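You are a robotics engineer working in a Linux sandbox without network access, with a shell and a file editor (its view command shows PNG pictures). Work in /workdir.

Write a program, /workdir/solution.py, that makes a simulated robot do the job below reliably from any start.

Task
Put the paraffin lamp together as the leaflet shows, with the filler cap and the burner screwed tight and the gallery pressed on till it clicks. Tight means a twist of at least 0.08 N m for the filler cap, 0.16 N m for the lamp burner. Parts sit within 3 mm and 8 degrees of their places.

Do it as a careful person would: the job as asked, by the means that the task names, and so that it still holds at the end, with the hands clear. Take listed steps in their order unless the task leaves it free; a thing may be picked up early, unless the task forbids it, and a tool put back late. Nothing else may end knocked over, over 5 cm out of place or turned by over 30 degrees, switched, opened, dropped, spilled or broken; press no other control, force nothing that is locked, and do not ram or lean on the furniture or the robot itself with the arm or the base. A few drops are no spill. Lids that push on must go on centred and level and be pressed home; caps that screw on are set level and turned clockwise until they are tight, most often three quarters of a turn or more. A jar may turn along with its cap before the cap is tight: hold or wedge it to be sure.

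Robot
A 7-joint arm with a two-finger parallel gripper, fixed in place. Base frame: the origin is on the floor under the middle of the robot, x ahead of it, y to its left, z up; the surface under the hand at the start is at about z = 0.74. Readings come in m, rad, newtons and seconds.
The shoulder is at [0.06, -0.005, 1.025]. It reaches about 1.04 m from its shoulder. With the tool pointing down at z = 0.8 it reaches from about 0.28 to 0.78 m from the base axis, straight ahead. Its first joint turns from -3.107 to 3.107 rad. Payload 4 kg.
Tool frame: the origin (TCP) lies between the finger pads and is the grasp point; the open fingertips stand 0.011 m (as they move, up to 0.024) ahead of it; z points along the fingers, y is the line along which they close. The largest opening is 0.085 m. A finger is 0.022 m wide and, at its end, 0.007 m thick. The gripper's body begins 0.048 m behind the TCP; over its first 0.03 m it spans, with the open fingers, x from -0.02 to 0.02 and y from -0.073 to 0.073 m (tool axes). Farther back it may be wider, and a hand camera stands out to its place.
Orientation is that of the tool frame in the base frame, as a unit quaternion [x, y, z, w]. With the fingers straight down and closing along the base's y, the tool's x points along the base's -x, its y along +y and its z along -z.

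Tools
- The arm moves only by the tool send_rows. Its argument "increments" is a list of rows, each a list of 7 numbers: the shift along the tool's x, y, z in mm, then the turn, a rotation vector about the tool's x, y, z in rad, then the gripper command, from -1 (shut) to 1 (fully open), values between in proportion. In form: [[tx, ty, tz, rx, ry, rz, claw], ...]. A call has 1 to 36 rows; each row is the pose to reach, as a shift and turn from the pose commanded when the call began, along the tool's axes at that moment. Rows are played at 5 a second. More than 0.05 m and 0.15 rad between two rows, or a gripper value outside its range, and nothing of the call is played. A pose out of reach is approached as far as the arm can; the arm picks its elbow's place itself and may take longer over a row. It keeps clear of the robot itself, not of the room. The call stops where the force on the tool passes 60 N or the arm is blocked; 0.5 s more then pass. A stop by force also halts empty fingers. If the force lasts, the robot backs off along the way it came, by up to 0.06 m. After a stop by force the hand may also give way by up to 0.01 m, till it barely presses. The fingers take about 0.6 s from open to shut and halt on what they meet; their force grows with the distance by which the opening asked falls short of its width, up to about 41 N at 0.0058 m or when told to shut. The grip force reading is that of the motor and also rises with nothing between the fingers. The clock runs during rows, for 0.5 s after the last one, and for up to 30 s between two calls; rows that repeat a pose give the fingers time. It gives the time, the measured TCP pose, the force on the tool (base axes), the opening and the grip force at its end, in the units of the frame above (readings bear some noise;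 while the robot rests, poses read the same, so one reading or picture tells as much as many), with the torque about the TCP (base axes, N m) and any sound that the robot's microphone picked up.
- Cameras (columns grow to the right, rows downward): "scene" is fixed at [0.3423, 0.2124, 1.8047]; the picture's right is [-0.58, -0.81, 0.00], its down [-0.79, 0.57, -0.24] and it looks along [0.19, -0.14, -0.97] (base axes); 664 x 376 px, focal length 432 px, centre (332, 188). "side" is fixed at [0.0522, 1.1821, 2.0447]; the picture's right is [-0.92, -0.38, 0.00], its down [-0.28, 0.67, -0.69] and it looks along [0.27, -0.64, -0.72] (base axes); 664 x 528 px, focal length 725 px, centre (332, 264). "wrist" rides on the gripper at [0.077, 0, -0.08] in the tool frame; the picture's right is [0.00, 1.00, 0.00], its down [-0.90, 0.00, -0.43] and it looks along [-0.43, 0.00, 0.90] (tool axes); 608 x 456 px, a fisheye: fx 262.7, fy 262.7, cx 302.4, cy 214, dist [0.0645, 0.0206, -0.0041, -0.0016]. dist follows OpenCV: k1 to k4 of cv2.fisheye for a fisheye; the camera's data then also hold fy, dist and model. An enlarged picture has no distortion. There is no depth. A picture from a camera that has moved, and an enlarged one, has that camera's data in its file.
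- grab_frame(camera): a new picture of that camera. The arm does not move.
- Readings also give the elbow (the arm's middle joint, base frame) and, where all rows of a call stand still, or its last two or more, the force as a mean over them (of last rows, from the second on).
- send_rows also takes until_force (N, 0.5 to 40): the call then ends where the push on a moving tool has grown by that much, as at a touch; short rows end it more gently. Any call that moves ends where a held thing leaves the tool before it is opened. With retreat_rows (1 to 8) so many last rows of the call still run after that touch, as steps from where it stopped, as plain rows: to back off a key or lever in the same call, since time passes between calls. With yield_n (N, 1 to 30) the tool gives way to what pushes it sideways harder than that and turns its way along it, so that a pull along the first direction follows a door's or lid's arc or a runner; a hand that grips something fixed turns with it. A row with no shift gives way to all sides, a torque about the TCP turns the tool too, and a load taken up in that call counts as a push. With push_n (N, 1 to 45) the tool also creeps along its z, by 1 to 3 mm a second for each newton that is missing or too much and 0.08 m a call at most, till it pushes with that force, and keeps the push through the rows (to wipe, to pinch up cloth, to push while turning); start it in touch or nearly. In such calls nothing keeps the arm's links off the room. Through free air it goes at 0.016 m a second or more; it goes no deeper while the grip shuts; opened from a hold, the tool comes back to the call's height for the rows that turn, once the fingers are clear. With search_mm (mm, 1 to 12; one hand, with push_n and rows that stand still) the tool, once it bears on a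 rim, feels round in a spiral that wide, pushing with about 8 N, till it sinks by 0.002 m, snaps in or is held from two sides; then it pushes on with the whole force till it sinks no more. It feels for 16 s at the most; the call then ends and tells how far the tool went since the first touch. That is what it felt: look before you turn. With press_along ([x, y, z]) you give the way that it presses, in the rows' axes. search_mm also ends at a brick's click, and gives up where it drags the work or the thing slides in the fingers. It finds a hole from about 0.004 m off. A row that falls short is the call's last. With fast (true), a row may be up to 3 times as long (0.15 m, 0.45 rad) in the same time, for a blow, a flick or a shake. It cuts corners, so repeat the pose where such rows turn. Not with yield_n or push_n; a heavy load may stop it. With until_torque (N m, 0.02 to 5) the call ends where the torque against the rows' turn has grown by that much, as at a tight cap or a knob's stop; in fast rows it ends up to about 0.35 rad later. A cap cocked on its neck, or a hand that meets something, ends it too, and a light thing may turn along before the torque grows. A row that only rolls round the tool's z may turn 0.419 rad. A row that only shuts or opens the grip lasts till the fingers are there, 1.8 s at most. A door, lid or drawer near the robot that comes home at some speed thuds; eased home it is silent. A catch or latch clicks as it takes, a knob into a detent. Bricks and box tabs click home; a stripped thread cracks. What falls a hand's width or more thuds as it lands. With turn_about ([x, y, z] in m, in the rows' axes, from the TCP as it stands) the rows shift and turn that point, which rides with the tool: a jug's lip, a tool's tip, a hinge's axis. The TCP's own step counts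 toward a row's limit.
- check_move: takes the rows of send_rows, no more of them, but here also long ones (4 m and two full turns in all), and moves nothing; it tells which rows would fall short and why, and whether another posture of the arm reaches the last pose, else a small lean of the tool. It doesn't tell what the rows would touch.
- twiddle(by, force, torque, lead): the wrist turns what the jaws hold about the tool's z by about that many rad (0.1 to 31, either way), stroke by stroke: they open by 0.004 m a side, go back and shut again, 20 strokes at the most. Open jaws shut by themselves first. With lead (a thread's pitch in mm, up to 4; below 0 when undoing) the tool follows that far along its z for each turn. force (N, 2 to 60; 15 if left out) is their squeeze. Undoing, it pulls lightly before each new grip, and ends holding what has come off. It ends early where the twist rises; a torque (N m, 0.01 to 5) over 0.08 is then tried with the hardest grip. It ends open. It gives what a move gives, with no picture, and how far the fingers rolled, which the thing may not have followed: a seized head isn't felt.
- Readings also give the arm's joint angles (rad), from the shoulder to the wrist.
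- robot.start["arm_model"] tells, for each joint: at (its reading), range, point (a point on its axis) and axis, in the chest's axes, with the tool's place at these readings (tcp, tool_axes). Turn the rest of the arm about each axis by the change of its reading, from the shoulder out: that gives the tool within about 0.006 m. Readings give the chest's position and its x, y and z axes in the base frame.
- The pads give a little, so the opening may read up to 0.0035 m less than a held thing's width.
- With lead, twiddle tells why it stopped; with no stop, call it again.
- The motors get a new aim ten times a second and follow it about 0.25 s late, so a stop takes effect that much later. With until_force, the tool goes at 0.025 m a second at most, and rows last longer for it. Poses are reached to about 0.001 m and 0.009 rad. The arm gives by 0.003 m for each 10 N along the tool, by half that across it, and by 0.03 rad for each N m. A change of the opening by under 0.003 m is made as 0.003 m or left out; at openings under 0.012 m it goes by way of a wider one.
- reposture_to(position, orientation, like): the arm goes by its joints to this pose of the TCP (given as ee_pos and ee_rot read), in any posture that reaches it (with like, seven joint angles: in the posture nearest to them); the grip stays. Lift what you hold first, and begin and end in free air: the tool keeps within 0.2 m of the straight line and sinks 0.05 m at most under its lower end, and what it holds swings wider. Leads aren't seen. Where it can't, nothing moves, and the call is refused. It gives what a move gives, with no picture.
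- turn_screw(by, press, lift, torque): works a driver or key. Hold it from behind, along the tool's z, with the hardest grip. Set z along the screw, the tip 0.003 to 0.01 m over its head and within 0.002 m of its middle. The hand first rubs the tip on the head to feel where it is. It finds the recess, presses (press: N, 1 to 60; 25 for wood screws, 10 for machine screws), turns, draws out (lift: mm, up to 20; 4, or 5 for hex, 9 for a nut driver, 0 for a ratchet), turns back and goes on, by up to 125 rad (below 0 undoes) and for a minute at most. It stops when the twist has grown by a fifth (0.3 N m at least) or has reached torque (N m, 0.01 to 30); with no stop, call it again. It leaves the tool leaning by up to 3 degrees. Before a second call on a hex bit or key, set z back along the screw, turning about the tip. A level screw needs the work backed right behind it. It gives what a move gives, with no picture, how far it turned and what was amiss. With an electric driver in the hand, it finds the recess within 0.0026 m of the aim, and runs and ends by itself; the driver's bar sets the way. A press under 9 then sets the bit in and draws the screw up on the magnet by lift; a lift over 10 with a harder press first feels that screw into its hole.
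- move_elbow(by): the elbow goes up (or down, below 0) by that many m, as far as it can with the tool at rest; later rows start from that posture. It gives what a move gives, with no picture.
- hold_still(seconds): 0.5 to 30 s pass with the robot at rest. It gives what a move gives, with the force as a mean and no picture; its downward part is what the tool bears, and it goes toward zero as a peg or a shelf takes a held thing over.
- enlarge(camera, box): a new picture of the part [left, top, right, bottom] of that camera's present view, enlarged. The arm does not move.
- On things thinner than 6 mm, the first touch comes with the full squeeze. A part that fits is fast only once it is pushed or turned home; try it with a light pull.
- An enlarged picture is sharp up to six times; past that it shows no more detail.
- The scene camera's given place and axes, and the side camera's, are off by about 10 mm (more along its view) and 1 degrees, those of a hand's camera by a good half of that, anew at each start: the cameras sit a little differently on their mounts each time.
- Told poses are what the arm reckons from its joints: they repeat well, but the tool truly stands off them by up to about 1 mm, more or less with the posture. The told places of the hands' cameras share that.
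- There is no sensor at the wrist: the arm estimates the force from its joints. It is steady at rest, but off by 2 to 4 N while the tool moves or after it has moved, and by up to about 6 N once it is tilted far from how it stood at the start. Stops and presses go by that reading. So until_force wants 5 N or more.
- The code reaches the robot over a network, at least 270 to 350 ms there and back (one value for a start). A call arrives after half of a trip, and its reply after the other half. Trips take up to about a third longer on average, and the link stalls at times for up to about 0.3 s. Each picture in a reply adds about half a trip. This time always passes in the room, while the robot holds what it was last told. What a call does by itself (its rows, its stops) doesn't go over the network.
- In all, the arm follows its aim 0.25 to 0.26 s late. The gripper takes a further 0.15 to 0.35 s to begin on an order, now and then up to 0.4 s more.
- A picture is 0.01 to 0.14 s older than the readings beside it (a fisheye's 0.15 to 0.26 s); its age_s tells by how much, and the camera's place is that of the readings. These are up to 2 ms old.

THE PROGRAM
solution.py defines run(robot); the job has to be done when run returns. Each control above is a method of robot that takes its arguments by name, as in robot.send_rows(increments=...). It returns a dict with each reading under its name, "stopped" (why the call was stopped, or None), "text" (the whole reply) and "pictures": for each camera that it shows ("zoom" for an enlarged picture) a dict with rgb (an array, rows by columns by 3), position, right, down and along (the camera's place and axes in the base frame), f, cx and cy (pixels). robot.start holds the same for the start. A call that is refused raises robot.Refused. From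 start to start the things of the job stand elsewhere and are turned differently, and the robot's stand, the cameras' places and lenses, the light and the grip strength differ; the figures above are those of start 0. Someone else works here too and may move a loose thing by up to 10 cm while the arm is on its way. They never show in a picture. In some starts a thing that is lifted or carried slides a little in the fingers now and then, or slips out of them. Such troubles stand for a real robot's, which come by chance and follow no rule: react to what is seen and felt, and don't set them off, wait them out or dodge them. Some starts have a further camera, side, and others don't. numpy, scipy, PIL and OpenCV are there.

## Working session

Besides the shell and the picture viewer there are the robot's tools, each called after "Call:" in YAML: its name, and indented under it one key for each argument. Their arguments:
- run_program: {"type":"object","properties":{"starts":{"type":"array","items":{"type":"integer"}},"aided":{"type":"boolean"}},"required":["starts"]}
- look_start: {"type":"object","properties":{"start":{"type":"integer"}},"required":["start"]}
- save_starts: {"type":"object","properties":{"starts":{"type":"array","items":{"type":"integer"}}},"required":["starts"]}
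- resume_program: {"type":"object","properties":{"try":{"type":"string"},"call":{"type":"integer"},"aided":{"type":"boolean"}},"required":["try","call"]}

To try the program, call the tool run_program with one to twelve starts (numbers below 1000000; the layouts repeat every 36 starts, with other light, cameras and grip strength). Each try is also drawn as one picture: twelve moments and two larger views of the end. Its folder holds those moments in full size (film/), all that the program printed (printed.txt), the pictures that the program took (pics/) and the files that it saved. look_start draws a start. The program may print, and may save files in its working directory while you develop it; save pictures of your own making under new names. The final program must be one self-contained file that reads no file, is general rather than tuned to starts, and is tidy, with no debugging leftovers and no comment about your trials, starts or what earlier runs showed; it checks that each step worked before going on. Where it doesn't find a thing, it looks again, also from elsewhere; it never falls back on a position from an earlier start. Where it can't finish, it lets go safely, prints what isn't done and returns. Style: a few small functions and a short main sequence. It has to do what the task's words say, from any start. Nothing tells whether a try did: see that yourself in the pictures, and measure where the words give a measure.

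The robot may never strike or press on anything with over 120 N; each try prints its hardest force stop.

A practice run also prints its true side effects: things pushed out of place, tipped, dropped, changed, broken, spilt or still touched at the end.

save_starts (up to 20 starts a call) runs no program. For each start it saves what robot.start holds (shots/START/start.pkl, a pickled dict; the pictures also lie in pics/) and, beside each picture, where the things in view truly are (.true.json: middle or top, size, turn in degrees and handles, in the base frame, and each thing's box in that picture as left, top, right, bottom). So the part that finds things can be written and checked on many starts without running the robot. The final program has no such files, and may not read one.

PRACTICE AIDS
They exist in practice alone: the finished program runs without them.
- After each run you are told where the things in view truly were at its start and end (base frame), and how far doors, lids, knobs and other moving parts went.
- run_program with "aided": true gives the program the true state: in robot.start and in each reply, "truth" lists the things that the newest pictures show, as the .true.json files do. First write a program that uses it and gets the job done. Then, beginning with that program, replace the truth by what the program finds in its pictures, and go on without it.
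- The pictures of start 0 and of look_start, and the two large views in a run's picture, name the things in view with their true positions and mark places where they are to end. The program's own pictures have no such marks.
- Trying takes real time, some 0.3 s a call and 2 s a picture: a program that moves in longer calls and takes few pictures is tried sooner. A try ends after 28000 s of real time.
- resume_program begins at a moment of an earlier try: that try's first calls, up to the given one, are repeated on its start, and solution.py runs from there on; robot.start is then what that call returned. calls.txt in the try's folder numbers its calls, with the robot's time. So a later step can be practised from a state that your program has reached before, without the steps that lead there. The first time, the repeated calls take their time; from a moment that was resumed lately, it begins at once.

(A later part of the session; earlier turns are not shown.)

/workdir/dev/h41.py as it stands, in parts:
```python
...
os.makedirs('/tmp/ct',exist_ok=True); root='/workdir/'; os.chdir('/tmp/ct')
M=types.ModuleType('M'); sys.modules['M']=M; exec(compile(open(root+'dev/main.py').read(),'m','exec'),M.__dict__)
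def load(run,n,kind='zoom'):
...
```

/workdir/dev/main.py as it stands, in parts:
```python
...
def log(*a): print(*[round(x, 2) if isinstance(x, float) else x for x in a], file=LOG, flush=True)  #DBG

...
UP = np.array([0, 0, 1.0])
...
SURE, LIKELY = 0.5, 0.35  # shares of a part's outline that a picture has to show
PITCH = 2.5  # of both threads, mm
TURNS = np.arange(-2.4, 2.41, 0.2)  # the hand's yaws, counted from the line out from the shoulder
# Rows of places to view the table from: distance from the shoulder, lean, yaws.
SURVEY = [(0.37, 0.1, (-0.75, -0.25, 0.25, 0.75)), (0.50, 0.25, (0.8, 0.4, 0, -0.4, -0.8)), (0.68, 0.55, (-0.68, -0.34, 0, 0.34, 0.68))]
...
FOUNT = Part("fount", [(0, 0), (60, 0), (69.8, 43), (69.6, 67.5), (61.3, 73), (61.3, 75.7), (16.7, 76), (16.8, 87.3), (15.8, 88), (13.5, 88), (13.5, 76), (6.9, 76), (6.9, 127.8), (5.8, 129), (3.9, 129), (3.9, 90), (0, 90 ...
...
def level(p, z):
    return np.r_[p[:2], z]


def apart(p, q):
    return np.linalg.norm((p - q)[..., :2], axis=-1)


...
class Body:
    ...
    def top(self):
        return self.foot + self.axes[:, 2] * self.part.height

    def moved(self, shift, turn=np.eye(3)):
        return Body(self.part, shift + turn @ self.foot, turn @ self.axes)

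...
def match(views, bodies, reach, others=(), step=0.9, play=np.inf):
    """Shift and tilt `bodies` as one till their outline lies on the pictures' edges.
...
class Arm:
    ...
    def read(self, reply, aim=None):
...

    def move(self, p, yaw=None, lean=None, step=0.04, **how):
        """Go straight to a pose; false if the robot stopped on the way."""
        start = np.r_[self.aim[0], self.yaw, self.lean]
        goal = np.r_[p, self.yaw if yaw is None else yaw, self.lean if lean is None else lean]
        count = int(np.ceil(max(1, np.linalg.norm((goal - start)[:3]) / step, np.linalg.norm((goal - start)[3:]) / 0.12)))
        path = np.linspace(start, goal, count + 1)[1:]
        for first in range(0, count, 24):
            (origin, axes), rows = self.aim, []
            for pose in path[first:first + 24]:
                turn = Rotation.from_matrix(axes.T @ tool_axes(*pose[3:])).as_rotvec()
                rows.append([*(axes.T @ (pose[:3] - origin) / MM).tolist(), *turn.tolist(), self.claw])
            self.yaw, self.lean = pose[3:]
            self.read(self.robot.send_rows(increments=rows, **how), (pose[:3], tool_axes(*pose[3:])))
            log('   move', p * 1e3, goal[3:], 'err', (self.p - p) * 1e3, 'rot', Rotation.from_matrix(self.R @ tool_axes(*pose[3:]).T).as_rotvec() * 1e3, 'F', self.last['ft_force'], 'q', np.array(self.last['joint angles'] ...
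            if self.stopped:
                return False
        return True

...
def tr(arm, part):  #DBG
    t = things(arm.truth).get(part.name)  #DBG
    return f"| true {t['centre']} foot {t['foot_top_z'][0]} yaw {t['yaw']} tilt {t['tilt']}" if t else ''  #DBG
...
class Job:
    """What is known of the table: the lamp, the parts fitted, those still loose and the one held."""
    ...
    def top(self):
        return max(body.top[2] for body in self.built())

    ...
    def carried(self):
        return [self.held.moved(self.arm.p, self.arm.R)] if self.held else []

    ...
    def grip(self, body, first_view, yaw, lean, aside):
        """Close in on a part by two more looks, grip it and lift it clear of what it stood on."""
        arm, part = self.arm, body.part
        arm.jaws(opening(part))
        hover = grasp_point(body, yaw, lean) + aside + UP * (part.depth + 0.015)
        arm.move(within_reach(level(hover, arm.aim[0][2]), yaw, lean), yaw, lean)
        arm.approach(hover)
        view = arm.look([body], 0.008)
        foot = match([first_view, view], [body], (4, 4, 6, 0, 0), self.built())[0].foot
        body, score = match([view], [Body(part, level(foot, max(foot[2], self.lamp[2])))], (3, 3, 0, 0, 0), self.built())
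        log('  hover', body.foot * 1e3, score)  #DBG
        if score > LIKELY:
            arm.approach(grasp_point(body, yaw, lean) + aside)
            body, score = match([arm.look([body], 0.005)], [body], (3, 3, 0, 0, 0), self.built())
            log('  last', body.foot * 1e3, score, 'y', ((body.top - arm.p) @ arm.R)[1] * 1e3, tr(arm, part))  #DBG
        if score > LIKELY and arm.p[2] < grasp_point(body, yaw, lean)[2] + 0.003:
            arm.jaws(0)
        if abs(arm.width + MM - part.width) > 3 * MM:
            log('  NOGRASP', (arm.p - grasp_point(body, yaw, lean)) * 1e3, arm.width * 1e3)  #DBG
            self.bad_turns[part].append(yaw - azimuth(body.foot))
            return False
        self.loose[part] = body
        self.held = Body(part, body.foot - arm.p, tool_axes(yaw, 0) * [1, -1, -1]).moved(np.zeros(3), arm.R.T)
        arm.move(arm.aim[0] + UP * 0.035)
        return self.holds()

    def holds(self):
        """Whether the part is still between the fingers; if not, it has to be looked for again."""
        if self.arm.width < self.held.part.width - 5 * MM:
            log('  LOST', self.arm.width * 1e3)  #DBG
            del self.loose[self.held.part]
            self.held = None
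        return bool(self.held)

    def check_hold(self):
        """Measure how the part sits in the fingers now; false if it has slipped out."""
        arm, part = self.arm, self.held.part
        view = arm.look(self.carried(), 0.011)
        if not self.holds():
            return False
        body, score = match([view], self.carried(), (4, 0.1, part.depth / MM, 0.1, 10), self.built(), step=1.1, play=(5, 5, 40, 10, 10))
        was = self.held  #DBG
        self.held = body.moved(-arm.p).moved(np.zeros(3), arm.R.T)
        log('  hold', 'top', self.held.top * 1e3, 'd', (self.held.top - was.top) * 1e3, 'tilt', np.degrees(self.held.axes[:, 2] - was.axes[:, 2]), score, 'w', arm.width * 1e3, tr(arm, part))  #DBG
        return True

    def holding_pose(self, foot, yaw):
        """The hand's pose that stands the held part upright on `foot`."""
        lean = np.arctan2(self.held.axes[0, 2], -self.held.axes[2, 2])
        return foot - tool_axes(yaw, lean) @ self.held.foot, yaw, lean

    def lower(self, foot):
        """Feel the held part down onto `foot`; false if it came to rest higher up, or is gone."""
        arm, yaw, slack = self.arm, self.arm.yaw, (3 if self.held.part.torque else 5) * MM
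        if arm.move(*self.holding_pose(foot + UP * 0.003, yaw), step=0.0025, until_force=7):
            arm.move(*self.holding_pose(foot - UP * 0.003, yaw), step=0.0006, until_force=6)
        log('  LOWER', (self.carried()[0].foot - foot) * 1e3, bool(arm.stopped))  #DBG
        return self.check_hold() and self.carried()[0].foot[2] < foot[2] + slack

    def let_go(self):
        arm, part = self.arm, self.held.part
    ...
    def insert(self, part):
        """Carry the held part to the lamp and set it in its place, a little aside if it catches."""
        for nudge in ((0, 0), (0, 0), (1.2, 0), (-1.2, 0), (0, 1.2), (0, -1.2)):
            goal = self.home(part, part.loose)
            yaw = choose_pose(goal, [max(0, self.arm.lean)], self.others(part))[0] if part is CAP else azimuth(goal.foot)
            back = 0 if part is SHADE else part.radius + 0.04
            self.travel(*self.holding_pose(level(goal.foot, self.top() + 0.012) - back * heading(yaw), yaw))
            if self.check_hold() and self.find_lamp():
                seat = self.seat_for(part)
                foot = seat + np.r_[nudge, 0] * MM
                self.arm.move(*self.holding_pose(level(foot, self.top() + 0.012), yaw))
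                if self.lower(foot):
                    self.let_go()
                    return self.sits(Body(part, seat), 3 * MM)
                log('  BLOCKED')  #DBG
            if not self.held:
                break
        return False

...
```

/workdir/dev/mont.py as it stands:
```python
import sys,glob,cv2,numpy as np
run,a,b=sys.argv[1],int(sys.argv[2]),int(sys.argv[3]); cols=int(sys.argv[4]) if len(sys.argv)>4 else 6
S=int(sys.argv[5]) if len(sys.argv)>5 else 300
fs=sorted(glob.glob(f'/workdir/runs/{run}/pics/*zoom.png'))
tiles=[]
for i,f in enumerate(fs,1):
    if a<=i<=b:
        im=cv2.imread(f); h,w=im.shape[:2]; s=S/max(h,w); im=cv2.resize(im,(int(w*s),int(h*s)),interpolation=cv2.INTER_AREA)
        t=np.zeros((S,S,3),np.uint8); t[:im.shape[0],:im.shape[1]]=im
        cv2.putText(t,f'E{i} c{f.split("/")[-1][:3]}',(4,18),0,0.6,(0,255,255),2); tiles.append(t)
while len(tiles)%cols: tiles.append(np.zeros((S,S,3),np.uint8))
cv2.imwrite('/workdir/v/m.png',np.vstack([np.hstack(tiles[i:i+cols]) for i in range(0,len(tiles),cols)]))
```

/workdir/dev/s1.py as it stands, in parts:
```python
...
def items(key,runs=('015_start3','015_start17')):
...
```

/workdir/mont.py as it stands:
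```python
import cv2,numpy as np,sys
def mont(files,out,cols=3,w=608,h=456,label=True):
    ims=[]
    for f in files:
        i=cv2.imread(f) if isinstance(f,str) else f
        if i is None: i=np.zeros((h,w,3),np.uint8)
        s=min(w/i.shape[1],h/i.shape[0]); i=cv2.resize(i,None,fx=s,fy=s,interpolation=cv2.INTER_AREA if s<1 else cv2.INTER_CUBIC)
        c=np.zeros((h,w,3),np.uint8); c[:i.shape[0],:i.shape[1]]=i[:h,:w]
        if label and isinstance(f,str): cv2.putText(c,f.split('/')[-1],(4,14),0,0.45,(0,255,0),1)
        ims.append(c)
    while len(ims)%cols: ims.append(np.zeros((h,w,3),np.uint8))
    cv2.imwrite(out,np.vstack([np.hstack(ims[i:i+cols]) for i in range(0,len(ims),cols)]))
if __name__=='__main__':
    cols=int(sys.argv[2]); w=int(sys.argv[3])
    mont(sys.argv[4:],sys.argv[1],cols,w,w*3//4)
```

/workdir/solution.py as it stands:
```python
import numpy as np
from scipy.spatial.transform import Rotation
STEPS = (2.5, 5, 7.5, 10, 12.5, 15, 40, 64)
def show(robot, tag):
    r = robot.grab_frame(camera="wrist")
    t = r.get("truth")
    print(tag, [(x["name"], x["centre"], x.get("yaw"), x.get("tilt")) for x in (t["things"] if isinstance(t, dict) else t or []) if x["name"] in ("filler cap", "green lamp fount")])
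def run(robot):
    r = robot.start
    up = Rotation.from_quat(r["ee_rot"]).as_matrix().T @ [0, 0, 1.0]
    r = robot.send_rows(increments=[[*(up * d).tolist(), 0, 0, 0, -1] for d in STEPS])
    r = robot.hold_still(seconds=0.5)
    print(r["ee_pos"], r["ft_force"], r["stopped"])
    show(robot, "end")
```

```bash
cd /workdir && cp dev/final11.py solution.py && python3 dev/mont.py 055_start50041 84 108 7 225
```

```text
(no output)
```

View /workdir/v/m.png

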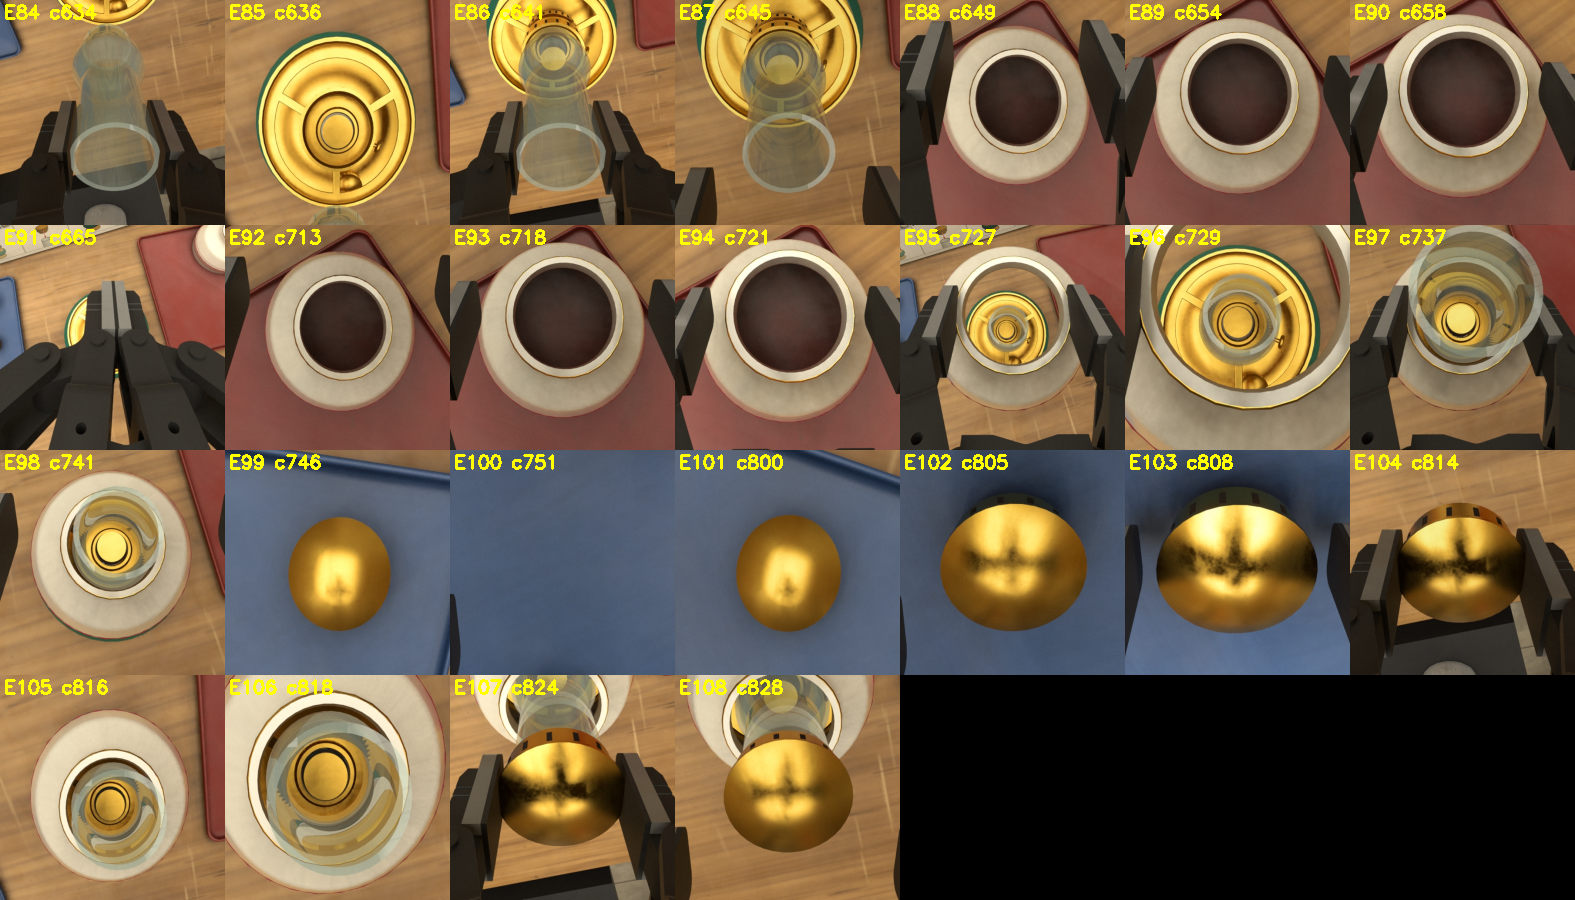

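```bash
cd /workdir && cat > dev/holdsc.py <<'EOF'
import glob,re,collections,numpy as np,os,sys
air=collections.defaultdict(list); low=collections.defaultdict(list)
for f in sorted(glob.glob('/workdir/runs/*/log.txt')):
    run=f.split('/')[3]
    if run<sys.argv[1]: continue
    part=None; prev=''
    for l in open(f):
        if l.startswith('=='): part=' '.join(l.split()[1:-2])
        m=re.match(r'\s+hold top .* tilt \[.*?\] ([-\d.]+) w',l)
        if m: (low if 'LOWER' in prev else air)[part].append((float(m.group(1)),run))
        if 'HEARD' not in l: prev=l
for name,d in (('air',air),('lowered',low)):
    for p,v in d.items():
        v.sort(); print(name,p,len(v),v[:3],'median',v[len(v)//2][0])
EOF
python3 dev/holdsc.py 029
```

```text
air filler cap 67 [(0.25, '029_start145'), (0.59, '056_start50041'), (0.6, '038_start226')] median 0.8
air wick sleeve 68 [(0.8, '059_start50039'), (0.82, '029_start141'), (0.82, '038_start223')] median 0.91
air lamp burner 66 [(0.75, '038_start219'), (0.76, '038_start223'), (0.78, '029_start145')] median 0.82
air flame spreader 69 [(0.34, '029_start145'), (0.49, '029_start144'), (0.71, '030_start206')] median 0.81
air shade ring 67 [(0.81, '059_start50039'), (0.82, '038_start231'), (0.83, '029_start143')] median 0.87
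air chimney gallery 68 [(0.78, '029_start143'), (0.79, '030_start205'), (0.79, '038_start223')] median 0.84
air glass chimney 66 [(0.58, '030_start202'), (0.59, '038_start202'), (0.64, '030_start203')] median 0.72
air white lamp shade 67 [(0.94, '047_start1027'), (0.95, '029_start144'), (0.95, '038_start144')] median 0.99
air smoke cap 67 [(0.74, '045_start1023'), (0.85, '038_start219'), (0.85, '042_start1009')] median 0.91
lowered filler cap 67 [(0.64, '039_start235'), (0.64, '047_start1027'), (0.65, '029_start144')] median 0.76
lowered wick sleeve 68 [(0.74, '039_start232'), (0.75, '029_start144'), (0.76, '045_start1021')] median 0.84
lowered lamp burner 66 [(0.75, '038_start223'), (0.78, '030_start202'), (0.79, '030_start210')] median 0.83
lowered flame spreader 69 [(0.47, '029_start145'), (0.6, '045_start1019'), (0.65, '030_start206')] median 0.78
lowered shade ring 67 [(0.83, '029_start158'), (0.83, '030_start206'), (0.83, '038_start202')] median 0.86
lowered chimney gallery 68 [(0.72, '029_start143'), (0.73, '038_start223'), (0.74, '030_start202')] median 0.83
lowered glass chimney 66 [(0.75, '042_start200'), (0.76, '039_start236'), (0.77, '030_start200')] median 0.83
lowered white lamp shade 67 [(0.84, '030_start202'), (0.84, '045_start1021'), (0.87, '047_start1029')] median 0.98
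lowered smoke cap 67 [(0.86, '038_start202'), (0.86, '041_start1005'), (0.87, '029_start141')] median 0.91
```

```bash
cd /workdir && python3 - <<'EOF'
s=open('dev/main.py').read()
def rep(a,b):
    global s
    assert s.count(a)==1,a
    s=s.replace(a,b)
rep('''PITCH = 2.5  # of both threads, mm
''','''PITCH = 2.5  # of both threads, mm
BRISK, GENTLE = 0.04, 0.0025  # lengths of a row; a brisk pull on a part that sits on the lamp drags the lamp along
''')
rep('def move(self, p, yaw=None, lean=None, step=0.04, **how):','def move(self, p, yaw=None, lean=None, step=BRISK, **how):')
rep('''        arm.move(arm.aim[0] + UP * 0.035)
        return self.holds()
''','''        self.held.foot[1] = 0  # the jaws centre what they grip
        arm.move(arm.aim[0] + UP * 0.035, step=GENTLE if apart(body.foot, self.lamp) < FOUNT.radius else BRISK)
        return self.holds()
''')
rep('''        """Measure how the part sits in the fingers now; false if it has slipped out."""''',
    '''        """Measure how the part sits in the fingers now; false if it has slipped out or doesn't show."""''')
rep('''        self.held = body.moved(-arm.p).moved(np.zeros(3), arm.R.T)
''','''        if score > LIKELY:
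            self.held = body.moved(-arm.p).moved(np.zeros(3), arm.R.T)
''')
rep('''score, 'w', arm.width * 1e3, tr(arm, part))  #DBG
        return True
''','''score, 'w', arm.width * 1e3, tr(arm, part))  #DBG
        return score > LIKELY
''')
rep('''step=0.0025, until_force=7)''','''step=GENTLE, until_force=7)''')
rep('''        return self.check_hold() and self.carried()[0].foot[2] < foot[2] + slack
''','''        self.check_hold()
        return bool(self.held) and self.carried()[0].foot[2] < foot[2] + slack
''')
rep('''                self.arm.move(*self.holding_pose(level(foot, self.top() + 0.012), yaw))
''','''                above = self.holding_pose(level(foot, self.top() + 0.012), yaw)
                self.arm.move(*above)
''')
rep('''                log('  BLOCKED')  #DBG
''','''                log('  BLOCKED')  #DBG
                self.arm.move(*above, step=GENTLE)
''')
open('dev/main.py','w').write(s)
EOF
diff dev/main11.py dev/main.py; cp dev/main.py solution.py; python3 -c "import ast;ast.parse(open('solution.py').read())"; cat dev/faults.py | head -60
```

```text
28a29
> BRISK, GENTLE = 0.04, 0.0025  # lengths of a row; a brisk pull on a part that sits on the lamp drags the lamp along
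380c381
<     def move(self, p, yaw=None, lean=None, step=0.04, **how):
---
>     def move(self, p, yaw=None, lean=None, step=BRISK, **how):
643c644,645
<         arm.move(arm.aim[0] + UP * 0.035)
---
>         self.held.foot[1] = 0  # the jaws centre what they grip
>         arm.move(arm.aim[0] + UP * 0.035, step=GENTLE if apart(body.foot, self.lamp) < FOUNT.radius else BRISK)
655c657
<         """Measure how the part sits in the fingers now; false if it has slipped out."""
---
>         """Measure how the part sits in the fingers now; false if it has slipped out or doesn't show."""
662c664,665
<         self.held = body.moved(-arm.p).moved(np.zeros(3), arm.R.T)
---
>         if score > LIKELY:
>             self.held = body.moved(-arm.p).moved(np.zeros(3), arm.R.T)
664c667
<         return True
---
>         return score > LIKELY
674c677
<         if arm.move(*self.holding_pose(foot + UP * 0.003, yaw), step=0.0025, until_force=7):
---
>         if arm.move(*self.holding_pose(foot + UP * 0.003, yaw), step=GENTLE, until_force=7):
677c680,681
<         return self.check_hold() and self.carried()[0].foot[2] < foot[2] + slack
---
>         self.check_hold()
>         return bool(self.held) and self.carried()[0].foot[2] < foot[2] + slack
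717c721,722
<                 self.arm.move(*self.holding_pose(level(foot, self.top() + 0.012), yaw))
---
>                 above = self.holding_pose(level(foot, self.top() + 0.012), yaw)
>                 self.arm.move(*above)
721a727
>                 self.arm.move(*above, step=GENTLE)


_run = run
def run(robot):
    import json
    MODES = MODES_HERE
    mode = min(MODES, key=lambda m: np.linalg.norm(np.array(m[0]) - robot.start['ee_pos']))[1]
    print('mode', mode)
    seen = set()
    def once(part):
        if part in seen: return False
        seen.add(part); return True
    if mode == 'sits':
        sits = Job.sits
        Job.sits = lambda self, want, slack: sits(self, want, slack) and not once(want.part)
    if mode == 'lamp':
        insert = Job.insert
        def f(self, part):
            if part in (CAP, BURNER, GALLERY, SHADE, SMOKE) and once(part):
                self.lamp = self.lamp + 0.07 * heading(len(seen) * 1.3); log('  FAULT lamp')
            return insert(self, part)
        Job.insert = f
    if mode == 'back':
        insert = Job.insert
        def f(self, part):
            if once(part):
                self.travel(*self.holding_pose(level(self.lamp, self.top() + 0.012), azimuth(self.lamp))); self.check_hold(); return False
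            return insert(self, part)
        Job.insert = f
    _run(robot)
```

```bash
cd /workdir && cp dev/main.py dev/main12.py && cat dev/main.py > solution.py && cat >> solution.py <<'EOF'


_run = run
def run(robot):
    seen = set()
    lower = Job.lower
    def f(self, foot):
        part = self.held.part
        ok = lower(self, foot)
        if part in seen: return ok
        seen.add(part); log('  FAULT blocked'); return False
    Job.lower = f
    _run(robot)
EOF
```

```text
(no output)
```

Call:
run_program:
  starts: [50041,50039,50020,50033]
  aided: true

```text
start 50041: the program ran to its end; ended at 1585 s after 830 calls; force stops 0; side effects: none; picture: runs/065_start50041/film.png
truly, at the start (base frame, m): green lamp fount middle [0.619, -0.121, 0.804], turned -99.0 degrees; wick sleeve middle [0.52, 0.08, 0.771], turned -90.0 degrees; flame spreader middle [0.6, 0.075, 0.765], turned -90.0 degrees; shade ring middle [0.553, -0.305, 0.749], turned -93.0 degrees; glass chimney middle [0.526, -0.439, 0.809], turned -46.0 degrees; white lamp shade middle [0.664, -0.405, 0.787], turned -93.0 degrees; smoke cap middle [0.68, 0.08, 0.759], turned -90.0 degrees; filler cap middle [0.537, 0.23, 0.751], turned -122.0 degrees; lamp burner middle [0.6, 0.195, 0.769], turned -90.0 degrees; chimney gallery middle [0.68, 0.195, 0.754], turned 0.0 degrees; red lamp tray middle [0.609, -0.356, 0.745], turned -93.0 degrees
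truly, at the end (base frame, m): green lamp fount middle [0.618, -0.122, 0.804], turned -99.0 degrees; wick sleeve middle [0.618, -0.121, 0.843], turned -122.0 degrees; flame spreader middle [0.618, -0.121, 0.869], turned -111.0 degrees; shade ring middle [0.619, -0.121, 0.85], turned -66.0 degrees; glass chimney middle [0.62, -0.123, 0.96], turned -18.0 degrees; white lamp shade middle [0.619, -0.122, 0.891], turned -63.0 degrees; smoke cap middle [0.68, 0.08, 0.759], turned -90.0 degrees; filler cap middle [0.579, -0.15, 0.824], turned -141.0 degrees; lamp burner middle [0.616, -0.126, 0.842], turned 61.0 degrees; chimney gallery middle [0.618, -0.122, 0.867], turned -28.0 degrees; blue lamp tray middle [0.6, 0.134, 0.752], turned -90.0 degrees; lamp leaflet middle [0.864, -0.108, 0.873], turned -87.0 degrees
Not done: white lamp shade, smoke cap

start 50039: the program ran to its end; ended at 1124 s after 573 calls; force stops 0; side effects: none; picture: runs/065_start50039/film.png
truly, at the start (base frame, m): green lamp fount middle [0.69, -0.04, 0.804], turned 90.0 degrees; wick sleeve middle [0.73, -0.23, 0.771], turned 90.0 degrees; flame spreader middle [0.65, -0.225, 0.765], turned 90.0 degrees; shade ring middle [0.716, 0.184, 0.749], turned 91.0 degrees; glass chimney middle [0.804, 0.305, 0.805], turned -165.0 degrees; white lamp shade middle [0.598, 0.276, 0.787], turned 91.0 degrees; smoke cap middle [0.57, -0.23, 0.759], turned 90.0 degrees; filler cap middle [0.711, -0.305, 0.751], turned 41.0 degrees; lamp burner middle [0.65, -0.345, 0.769], turned 90.0 degrees; chimney gallery middle [0.57, -0.345, 0.754], turned -180.0 degrees; lamp leaflet middle [0.388, -0.09, 0.873], turned 85.0 degrees
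truly, at the end (base frame, m): green lamp fount middle [0.691, -0.039, 0.804], turned 89.0 degrees; wick sleeve middle [0.691, -0.039, 0.843], turned 107.0 degrees; flame spreader middle [0.691, -0.039, 0.869], turned 107.0 degrees; shade ring middle [0.691, -0.039, 0.85], turned 57.0 degrees; glass chimney middle [0.691, -0.038, 0.927], turned 169.0 degrees; white lamp shade middle [0.691, -0.039, 0.891], turned 60.0 degrees; smoke cap middle [0.691, -0.039, 0.998], turned 111.0 degrees; filler cap middle [0.725, -0.005, 0.824], turned 53.0 degrees; lamp burner middle [0.689, -0.034, 0.842], turned -64.0 degrees; chimney gallery middle [0.691, -0.039, 0.867], turned -150.0 degrees; lamp leaflet middle [0.388, -0.09, 0.873], turned 85.0 degrees; blue lamp tray middle [0.65, -0.285, 0.752], turned 90.0 degrees; red lamp tray middle [0.657, 0.231, 0.745], turned 91.0 degrees
truly, parts that move: barrel pump handle turns from 0 (shut) to 40 (open) degrees: -0 at the start, -0 to -0 on the way, -0 at the end
The lamp is assembled.

start 50020: the program ran to its end; ended at 1090 s after 530 calls; force stops 0; side effects: none; picture: runs/065_start50020/film.png
truly, at the start (base frame, m): green lamp fount middle [0.697, -0.064, 0.804], turned 154.0 degrees; wick sleeve middle [0.57, 0.13, 0.771], turned -90.0 degrees; flame spreader middle [0.65, 0.125, 0.765], turned -90.0 degrees; shade ring middle [0.592, -0.259, 0.749], turned -90.0 degrees; glass chimney middle [0.462, -0.44, 0.805], turned 143.0 degrees; white lamp shade middle [0.708, -0.354, 0.787], turned -90.0 degrees; smoke cap middle [0.73, 0.13, 0.759], turned -90.0 degrees; filler cap middle [0.458, 0.316, 0.747], turned -140.0 degrees; lamp burner middle [0.65, 0.245, 0.769], turned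 -90.0 degrees; chimney gallery middle [0.73, 0.245, 0.754], turned 0.0 degrees
truly, at the end (base frame, m): green lamp fount middle [0.698, -0.063, 0.804], turned 150.0 degrees; wick sleeve middle [0.699, -0.063, 0.843], turned -114.0 degrees; flame spreader middle [0.698, -0.064, 0.869], turned -107.0 degrees; shade ring middle [0.698, -0.063, 0.85], turned -66.0 degrees; glass chimney middle [0.698, -0.063, 0.927], turned -175.0 degrees; white lamp shade middle [0.698, -0.063, 0.891], turned -68.0 degrees; smoke cap middle [0.698, -0.063, 0.998], turned -107.0 degrees; filler cap middle [0.686, -0.017, 0.824], turned 153.0 degrees; lamp burner middle [0.695, -0.068, 0.842], turned 61.0 degrees; chimney gallery middle [0.698, -0.063, 0.867], turned -26.0 degrees; lamp leaflet middle [0.919, -0.049, 0.873], turned -90.0 degrees; blue lamp tray middle [0.65, 0.185, 0.752], turned -90.0 degrees; red lamp tray middle [0.65, -0.307, 0.745], turned -90.0 degrees
The lamp is assembled.

start 50033: the program ran to its end; ended at 1197 s after 584 calls; force stops 0; side effects: none; picture: runs/065_start50033/film.png
truly, at the start (base frame, m): green lamp fount middle [0.61, -0.16, 0.804], turned -90.0 degrees; wick sleeve middle [0.57, 0.03, 0.771], turned -90.0 degrees; flame spreader middle [0.65, 0.025, 0.765], turned -90.0 degrees; shade ring middle [0.592, -0.357, 0.749], turned -90.0 degrees; glass chimney middle [0.459, -0.541, 0.805], turned 31.0 degrees; white lamp shade middle [0.708, -0.451, 0.787], turned -90.0 degrees; smoke cap middle [0.73, 0.03, 0.759], turned -90.0 degrees; filler cap middle [0.463, 0.199, 0.747], turned -151.0 degrees; lamp burner middle [0.65, 0.145, 0.769], turned -90.0 degrees; chimney gallery middle [0.73, 0.145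, 0.754], turned 0.0 degrees; blue lamp tray middle [0.65, 0.085, 0.752], turned -90.0 degrees
truly, at the end (base frame, m): green lamp fount middle [0.61, -0.161, 0.804], turned -92.0 degrees; wick sleeve middle [0.611, -0.161, 0.843], turned -112.0 degrees; flame spreader middle [0.611, -0.161, 0.869], turned -110.0 degrees; shade ring middle [0.61, -0.161, 0.85], turned -76.0 degrees; glass chimney middle [0.61, -0.161, 0.927], turned 68.0 degrees; white lamp shade middle [0.611, -0.161, 0.891], turned -72.0 degrees; smoke cap middle [0.61, -0.161, 0.998], turned -115.0 degrees; filler cap middle [0.575, -0.194, 0.824], turned -177.0 degrees; lamp burner middle [0.607, -0.165, 0.842], turned 58.0 degrees; chimney gallery middle [0.61, -0.161, 0.867], turned -29.0 degrees; blue lamp tray middle [0.65, 0.085, 0.752], turned -90.0 degrees; lamp leaflet middle [0.892, -0.164, 0.873], turned -90.0 degrees
The lamp is assembled.
```

```bash
cd /workdir && sed -n '/== white/,$p' runs/065_start50041/log.txt | grep -v '^   jaws' | sed -E 's/ q \[[^]]*\]//' | cut -c1-230 | head -60; for r in runs/065_*; do echo $r; grep -E 'FAULT|NOGRASP|LOST|UNSEATED|PUTBACK|BLOCKED|RELOC|^==' $r/log.txt | awk '{printf "%s ", ($1=="=="? "\n"$2" "$3":" : $1)}'; echo; done
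```

```text
== white lamp shade 888.7 48.58
   move [ 670.32 -407.28 1033.56] [-0.59  0.8 ] err [ 0.18  1.38 -0.66] rot [-0.95  3.95 -0.71] F [-0.6, 1.8, 1.1] w 49.9  
   move [ 670.32 -407.28  920.06] [-0.59  0.8 ] err [-0.62  0.18 -0.86] rot [-4.01  0.21 -1.54] F [0.6, 1.3, 0.5] w 49.9  {'until_force': 10}
  over [ 664.88 -404.5   744.33] 0.99 | true [0.664, -0.405, 0.787] foot 0.744 yaw -93.0 tilt 0
  pose 0.0 0.8 gap 142.72
   move [ 657.49 -399.57  919.92] [-0.59  0.8 ] err [ 0.81  0.37 -0.62] rot [-4.01  0.21 -1.54] F [-0.5, 0.4, 0.4] w 71.0  
   move [ 657.49 -399.57  866.87] [-0.59  0.8 ] err [ 0.71  0.17 -0.47] rot [-4.01  0.21 -1.54] F [-0.2, 0.7, 0.2] w 71.0  {'until_force': 10}
  hover [ 664.6  -405.29  743.37] 1.0
   move [ 657.2  -400.35  839.91] [-0.59  0.8 ] err [-0.1  -0.15 -0.21] rot [ 4.   -4.14 -1.85] F [-1.2, 2.7, -0.4] w 71.0  {'until_force': 10}
  last [ 664.62 -405.32  743.37] 0.99 y -0.01 | true [0.664, -0.405, 0.787] foot 0.744 yaw -93.0 tilt 0
   move [ 657.2  -400.41  874.94] [-0.59  0.8 ] err [ 0.1  -0.39 -0.54] rot [ 4.   -4.14 -1.85] F [0.1, -1.2, -1.9] w 56.9  
   move [ 657.21 -400.45 1100.31] [-0.59  0.8 ] err [-0.31  0.25  0.19] rot [ 2.77 -1.84 -2.83] F [0.3, 1.7, -1.6] w 56.9  
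   move [ 609.41 -119.39 1100.31] [-0.21  0.8 ] err [-0.71 -0.51 -0.41] rot [ 0.32  2.97 -1.48] F [-0.7, 1.2, -1.9] w 56.2  
  hold top [-1.89  0.23 13.81] d [-0.1   0.58 -0.07] tilt [-0.11 -0.27 -0.11] 0.97 w 56.2 | true [0.617, -0.123, 1.046] foot 1.002 yaw -67.0 tilt 1
  lamp [0.41 0.52 0.  ] 0.82 | true [0.618, -0.122, 0.804] foot 0.74 yaw -99.0 tilt 0
   move [ 610.18 -117.93 1100.33] [-0.21  0.8 ] err [-0.18  0.03  0.27] rot [-0.26  0.3  -1.48] F [-1.0, 0.4, -3.2] w 56.2  
   move [ 610.18 -117.93  947.83] [-0.21  0.8 ] err [ 0.22  0.13 93.17] rot [-0.06  2.13 -1.56] F [-0.1, 0.4, 0.7] w 56.2  {'until_force': 7}
   move [ 610.18 -117.93  947.83] [-0.21  0.8 ] err [ 0.22  0.03 33.67] rot [-0.06  2.13 -1.56] F [-0.1, -0.4, -2.3] w 56.2  {'until_force': 7}
   move [ 610.18 -117.93  947.83] [-0.21  0.8 ] err [-0.48 -0.17 -0.33] rot [-0.06  2.13 -1.56] F [-0.3, 1.6, -1.3] w 56.2  {'until_force': 7}
   move [ 610.18 -117.93  941.83] [-0.21  0.8 ] err [0.22 0.23 2.97] rot [-0.54 -2.31 -1.59] F [-2.0, 0.9, 3.0] w 56.2  {'until_force': 6}
  LOWER [ 0.44  0.16 -0.01] False
  hold top [-1.74  0.28 13.68] d [ 0.15  0.04 -0.13] tilt [1.2  0.86 1.27] 0.96 w 56.2 | true [0.619, -0.12, 0.891] foot 0.847 yaw -67.0 tilt 1
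  FAULT blocked
  BLOCKED
   move [ 610.18 -117.93 1100.33] [-0.21  0.8 ] err [  0.72   0.03 -98.93] rot [-0.26  0.3  -1.48] F [-0.6, 0.2, -1.9] w 56.2  
   move [ 610.18 -117.93 1100.33] [-0.21  0.8 ] err [ -0.08  -0.17 -39.63] rot [-0.26  0.3  -1.48] F [0.0, 0.5, -2.2] w 56.2  
   move [ 610.18 -117.93 1100.33] [-0.21  0.8 ] err [ 0.52 -0.27 -0.33] rot [-0.06  2.13 -1.56] F [-0.9, 2.0, -1.9] w 56.2  
   move [ 609.58 -119.08 1100.1 ] [-0.21  0.83] err [-0.68 -0.72 -0.  ] rot [ 5.84 -2.35  5.46] F [-1.1, 1.8, -2.8] w 56.2  
  hold top [-1.85  0.27 13.78] d [-0.11 -0.    0.09] tilt [-1.08 -0.76 -1.15] 0.96 w 56.2 | true [0.619, -0.122, 1.047] foot 1.001 yaw -67.0 tilt 2
  lamp [0.49 0.28 0.  ] 0.75 | true [0.618, -0.122, 0.804] foot 0.74 yaw -99.0 tilt 0
   move [ 610.61 -117.76 1100.26] [-0.21  0.8 ] err [-0.11 -0.34 -0.96] rot [ 1.28 -0.72  4.69] F [1.5, 2.5, -1.2] w 56.2  
   move [ 610.61 -117.76  947.76] [-0.21  0.8 ] err [-0.01  0.06 92.84] rot [-0.63 -1.31  3.72] F [-0.5, 0.5, -1.1] w 56.2  {'until_force': 7}
   move [ 610.61 -117.76  947.76] [-0.21  0.8 ] err [-0.41 -0.04 31.54] rot [-1.41 -1.22  5.55] F [0.6, 0.7, -1.7] w 55.8  {'until_force': 7}
   move [ 610.61 -117.76  947.76] [-0.21  0.8 ] err [ 0.39 -0.64  3.64] rot [ 0.73 -5.94  4.47] F [-0.7, -1.1, 1.3] w 55.8 stopped in row 13: the force on the tool changed by as much as was asked; the commanded pose now lies on th
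  LOWER [ 0.98 -0.53  6.69] True
  hold top [-1.94  0.33 14.74] d [-0.1   0.06  0.96] tilt [-0.07  0.6  -0.08] 0.96 w 55.8 | true [0.62, -0.12, 0.897] foot 0.854 yaw -64.0 tilt 0
  BLOCKED
   move [ 610.61 -117.76 1100.26] [-0.21  0.8 ] err [  0.29   0.96 -89.96] rot [ 1.56  3.71 -7.15] F [-0.1, 0.4, -1.7] w 55.8  
   move [ 610.61 -117.76 1100.26] [-0.21  0.8 ] err [  0.39   0.36 -29.86] rot [ 0.31  1.58 -3.53] F [0.7, 1.5, -3.2] w 55.8  
   move [ 610.61 -117.76 1100.26] [-0.21  0.8 ] err [-0.11  0.26  0.04] rot [ 0.07  0.47 -2.63] F [0.9, 1.0, -4.6] w 55.8  
   move [ 609.84 -118.45 1101.01] [-0.21  0.8 ] err [-0.14  0.25 -0.51] rot [-0.33 -1.34 -3.29] F [1.0, 1.0, -3.9] w 55.8  
  hold top [-1.98  0.33 14.82] d [-0.04 -0.01  0.08] tilt [-0.04  0.04 -0.04] 0.97 w 55.8 | true [0.619, -0.12, 1.046] foot 1.003 yaw -64.0 tilt 0
  lamp [-0.29  0.04  0.  ] 0.79 | true [0.618, -0.122, 0.804] foot 0.74 yaw -99.0 tilt 0
   move [ 610.71 -118.48 1101.11] [-0.21  0.8 ] err [ 0.39  0.18 -0.61] rot [-1.6   5.03 -3.92] F [0.2, 2.7, -2.4] w 55.8  
   move [ 610.71 -118.48  948.61] [-0.21  0.8 ] err [ 0.49  0.08 92.59] rot [-0.63  6.78 -5.83] F [-0.4, 0.4, -1.7] w 55.8  {'until_force': 7}
   move [ 610.71 -118.48  948.61] [-0.21  0.8 ] err [ 0.19 -0.02 58.89] rot [-2.28  3.25  2.43] F [1.3, 1.3, 1.7] w 35.9 stopped in row 14: the held thing left the tool; the commanded pose is now the measured one {'until_force': 7
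  LOWER [-0.13 -0.22 61.87] True
  LOST 35.9
  BLOCKED
   move [ 610.71 -118.48 1101.11] [-0.21  0.8 ] err [  0.09  -0.02 -34.11] rot [-3.54 -0.25  3.26] F [-1.8, 1.8, -1.4] w 35.9  
   move [ 610.71 -118.48 1101.11] [-0.21  0.8 ] err [ 0.19 -0.52  0.19] rot [-3.34  0.73  4.15] F [0.6, 0.4, -1.5] w 35.9  
   move [ 365.37 -208.92 1080.  ] [-0.6  0.1] err [-1.37  0.92  0.3 ] rot [ 0.22 -4.79 -1.56] F [-1.1, 1.2, 0.5] w 71.0  
   move [ 428.15  -36.94 1080.  ] [-0.1  0.1] err [-0.15  0.54 -0.6 ] rot [ 3.19  1.72 -1.97] F [-1.7, -1.8, -0.1] w 71.0  
   move [ 400.79  144.08 1080.  ] [0.4 0.1] err [-0.29  1.02  0.4 ] rot [-1.48 -2.36  0.96] F [-0.8, -1.2, -1.0] w 71.0  
   move [ 290.    289.83 1080.  ] [0.9 0.1] err [ 0.8  -0.53 -0.2 ] rot [-3.12 -1.42 -1.5 ] F [2.4, -1.6, 1.1] w 71.0  
   move [ 350.84  406.71 1080.  ] [0.95 0.25] err [ 1.16 -0.41 -0.4 ] rot [ 0.76 -2.22  2.36] F [0.2, 1.4, 0.6] w 71.0  
   move [ 486.26  261.34 1080.  ] [0.55 0.25] err [-0.66  0.56 -0.1 ] rot [5.87 1.66 1.8 ] F [1.0, 1.1, 0.5] w 71.0  
   move [ 554.39   74.72 1080.  ] [0.15 0.25] err [-0.49  0.28 -0.2 ] rot [-2.38  0.61 -3.08] F [1.7, -0.2, 0.3] w 71.0  
   move [ 544.46 -123.7  1080.  ] [-0.25  0.25] err [-0.96  0.3  -0.3 ] rot [ 3.03 -3.09 -2.25] F [-0.5, 0.4, -0.7] w 71.0  
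   move [ 458.04 -302.59 1080.  ] [-0.65  0.25] err [0.46 0.79 0.1 ] rot [ 1.01 -2.19 -0.25] F [-0.7, -0.2, 1.4] w 71.0  
runs/065_start50020

filler cap: FAULT BLOCKED 
wick sleeve: FAULT BLOCKED 
lamp burner: FAULT BLOCKED 
flame spreader: FAULT BLOCKED 
shade ring: FAULT BLOCKED 
chimney gallery: FAULT BLOCKED 
glass chimney: FAULT BLOCKED 
white lamp: FAULT BLOCKED 
smoke cap: FAULT BLOCKED 
runs/065_start50033

filler cap: FAULT BLOCKED 
wick sleeve: FAULT BLOCKED 
lamp burner: FAULT BLOCKED 
flame spreader: FAULT BLOCKED 
shade ring: FAULT BLOCKED 
chimney gallery: FAULT BLOCKED 
glass chimney: FAULT BLOCKED 
white lamp: FAULT BLOCKED 
smoke cap: NOGRASP FAULT BLOCKED 
runs/065_start50039

filler cap: FAULT BLOCKED 
wick sleeve: FAULT BLOCKED 
lamp burner: FAULT BLOCKED 
flame spreader: FAULT BLOCKED 
shade ring: FAULT BLOCKED 
chimney gallery: FAULT BLOCKED 
glass chimney: FAULT BLOCKED BLOCKED BLOCKED BLOCKED BLOCKED 
white lamp: FAULT BLOCKED 
smoke cap: FAULT BLOCKED 
runs/065_start50041

filler cap: FAULT BLOCKED 
wick sleeve: FAULT BLOCKED 
lamp burner: FAULT BLOCKED 
flame spreader: FAULT BLOCKED 
shade ring: FAULT BLOCKED 
chimney gallery: FAULT BLOCKED 
glass chimney: FAULT BLOCKED 
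white lamp: FAULT BLOCKED BLOCKED LOST BLOCKED 
```

```bash
cd /workdir && sed -n '/== glass/,/== white/p' runs/065_start50039/log.txt | grep -E 'hold|LOWER|BLOCK|lamp |last|sits' | cut -c1-200; grep -h -A12 '== smoke' runs/065_start50033/log.txt | grep -v move | cut -c1-200
```

```text
  last [804.68 304.15 739.51] 0.81 y -0.11 | true [0.804, 0.305, 0.805] foot 0.74 yaw -165.0 tilt 0
  hold top [ 8.36  0.   -0.72] d [ 0.04 -0.44 -0.  ] tilt [ 0.08 -0.24  0.04] 0.74 w 35.5 | true [0.626, -0.035, 0.963] foot 0.898 yaw 169.0 tilt 0
  lamp [0.28 0.05 0.  ] 0.91 | true [0.691, -0.039, 0.804] foot 0.74 yaw 89.0 tilt 0
  LOWER [ 0.61 -0.21  0.06] False
  hold top [ 8.46 -0.   -0.58] d [ 0.1  -0.    0.14] tilt [ 1.   -0.39  0.57] 0.81 w 35.5 | true [0.692, -0.039, 0.927] foot 0.862 yaw 169.0 tilt 0
  BLOCKED
  hold top [ 8.34  0.01 -0.41] d [-0.12  0.01  0.16] tilt [ 0.51 -0.21  0.3 ] 0.72 w 35.5 | true [0.627, -0.034, 0.963] foot 0.898 yaw 169.0 tilt 1
  lamp [-0.5   0.02  0.  ] 0.88 | true [0.691, -0.039, 0.804] foot 0.74 yaw 89.0 tilt 0
  LOWER [ 1.38 -0.6  14.34] True
  hold top [ 8.48  0.03 -0.4 ] d [0.14 0.03 0.01] tilt [ 0.18 -0.24  0.11] 0.83 w 35.5 | true [0.693, -0.037, 0.941] foot 0.875 yaw 169.0 tilt 2
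  BLOCKED
  hold top [ 8.41  0.06 -0.32] d [-0.07  0.03  0.08] tilt [ 0.01 -0.05  0.  ] 0.64 w 35.5 | true [0.626, -0.032, 0.964] foot 0.898 yaw 169.0 tilt 1
  lamp [ 0.04 -0.42  0.  ] 0.9 | true [0.691, -0.039, 0.804] foot 0.74 yaw 89.0 tilt 0
  LOWER [-0.63 -0.09 14.44] True
  hold top [ 8.66  0.06 -0.37] d [ 0.25  0.   -0.04] tilt [ 0.16 -0.01  0.1 ] 0.85 w 35.5 | true [0.693, -0.037, 0.941] foot 0.876 yaw 169.0 tilt 1
  BLOCKED
  hold top [ 8.65  0.09 -0.34] d [-0.01  0.03  0.03] tilt [0.16 0.24 0.09] 0.73 w 35.5 | true [0.627, -0.033, 0.963] foot 0.898 yaw 169.0 tilt 2
  lamp [ 0.59 -0.17  0.  ] 0.9 | true [0.691, -0.039, 0.804] foot 0.74 yaw 89.0 tilt 0
  LOWER [ 1.21 -0.24 14.41] True
  hold top [ 8.64  0.08 -0.32] d [-0.01 -0.02  0.02] tilt [ 0.03 -0.12  0.02] 0.82 w 35.5 | true [0.693, -0.038, 0.941] foot 0.875 yaw 169.0 tilt 2
  BLOCKED
  hold top [ 8.63  0.09 -0.33] d [-0.01  0.02 -0.01] tilt [ 0.01 -0.09  0.01] 0.73 w 35.5 | true [0.627, -0.033, 0.964] foot 0.898 yaw 169.0 tilt 1
  lamp [-0.32  0.68  0.  ] 0.9 | true [0.691, -0.039, 0.804] foot 0.74 yaw 89.0 tilt 0
  LOWER [ 1.34  0.27 14.88] True
  hold top [ 9.02  0.11 -0.31] d [0.39 0.02 0.01] tilt [-0.03 -0.03 -0.02] 0.83 w 35.5 | true [0.692, -0.036, 0.942] foot 0.876 yaw 169.0 tilt 1
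  BLOCKED
  hold top [ 8.98  0.1  -0.27] d [-0.04 -0.01  0.04] tilt [-0.    0.09 -0.  ] 0.69 w 35.5 | true [0.625, -0.032, 0.964] foot 0.899 yaw 169.0 tilt 0
  lamp [ 0.04 -0.05  0.  ] 0.9 | true [0.691, -0.039, 0.804] foot 0.74 yaw 89.0 tilt 0
  LOWER [-0.91 -0.6   0.25] True
  hold top [ 9.17  0.11 -0.34] d [ 0.19  0.01 -0.08] tilt [-0.08  0.07 -0.05] 0.74 w 35.5 | true [0.691, -0.038, 0.927] foot 0.862 yaw 169.0 tilt 0
  sits [0.01 0.5  0.15] top [0.01 0.67 0.15] tilt 0.07 0.93 | true [0.691, -0.038, 0.927] foot 0.862 yaw 169.0 tilt 0 | true [0.691, -0.039, 0.804] foot 0.74 yaw 89.0 tilt 0
== white lamp shade 948.5 54.6
== smoke cap 1032.0 51.97
  over [729.68  29.33 744.03] 1.0 | true [0.73, 0.03, 0.759] foot 0.744 yaw -90.0 tilt 0
  pose 0.0 0.0 gap 100.95
   jaws 57.0 56.8 0.0 [0.2, -1.0, 0.3]
  hover [730.87  27.51 743.97] 0.02
  NOGRASP [-1.37  2.09 36.38] 56.8
   jaws 57.0 56.8 0.0 [-2.5, -0.7, 0.7]
```

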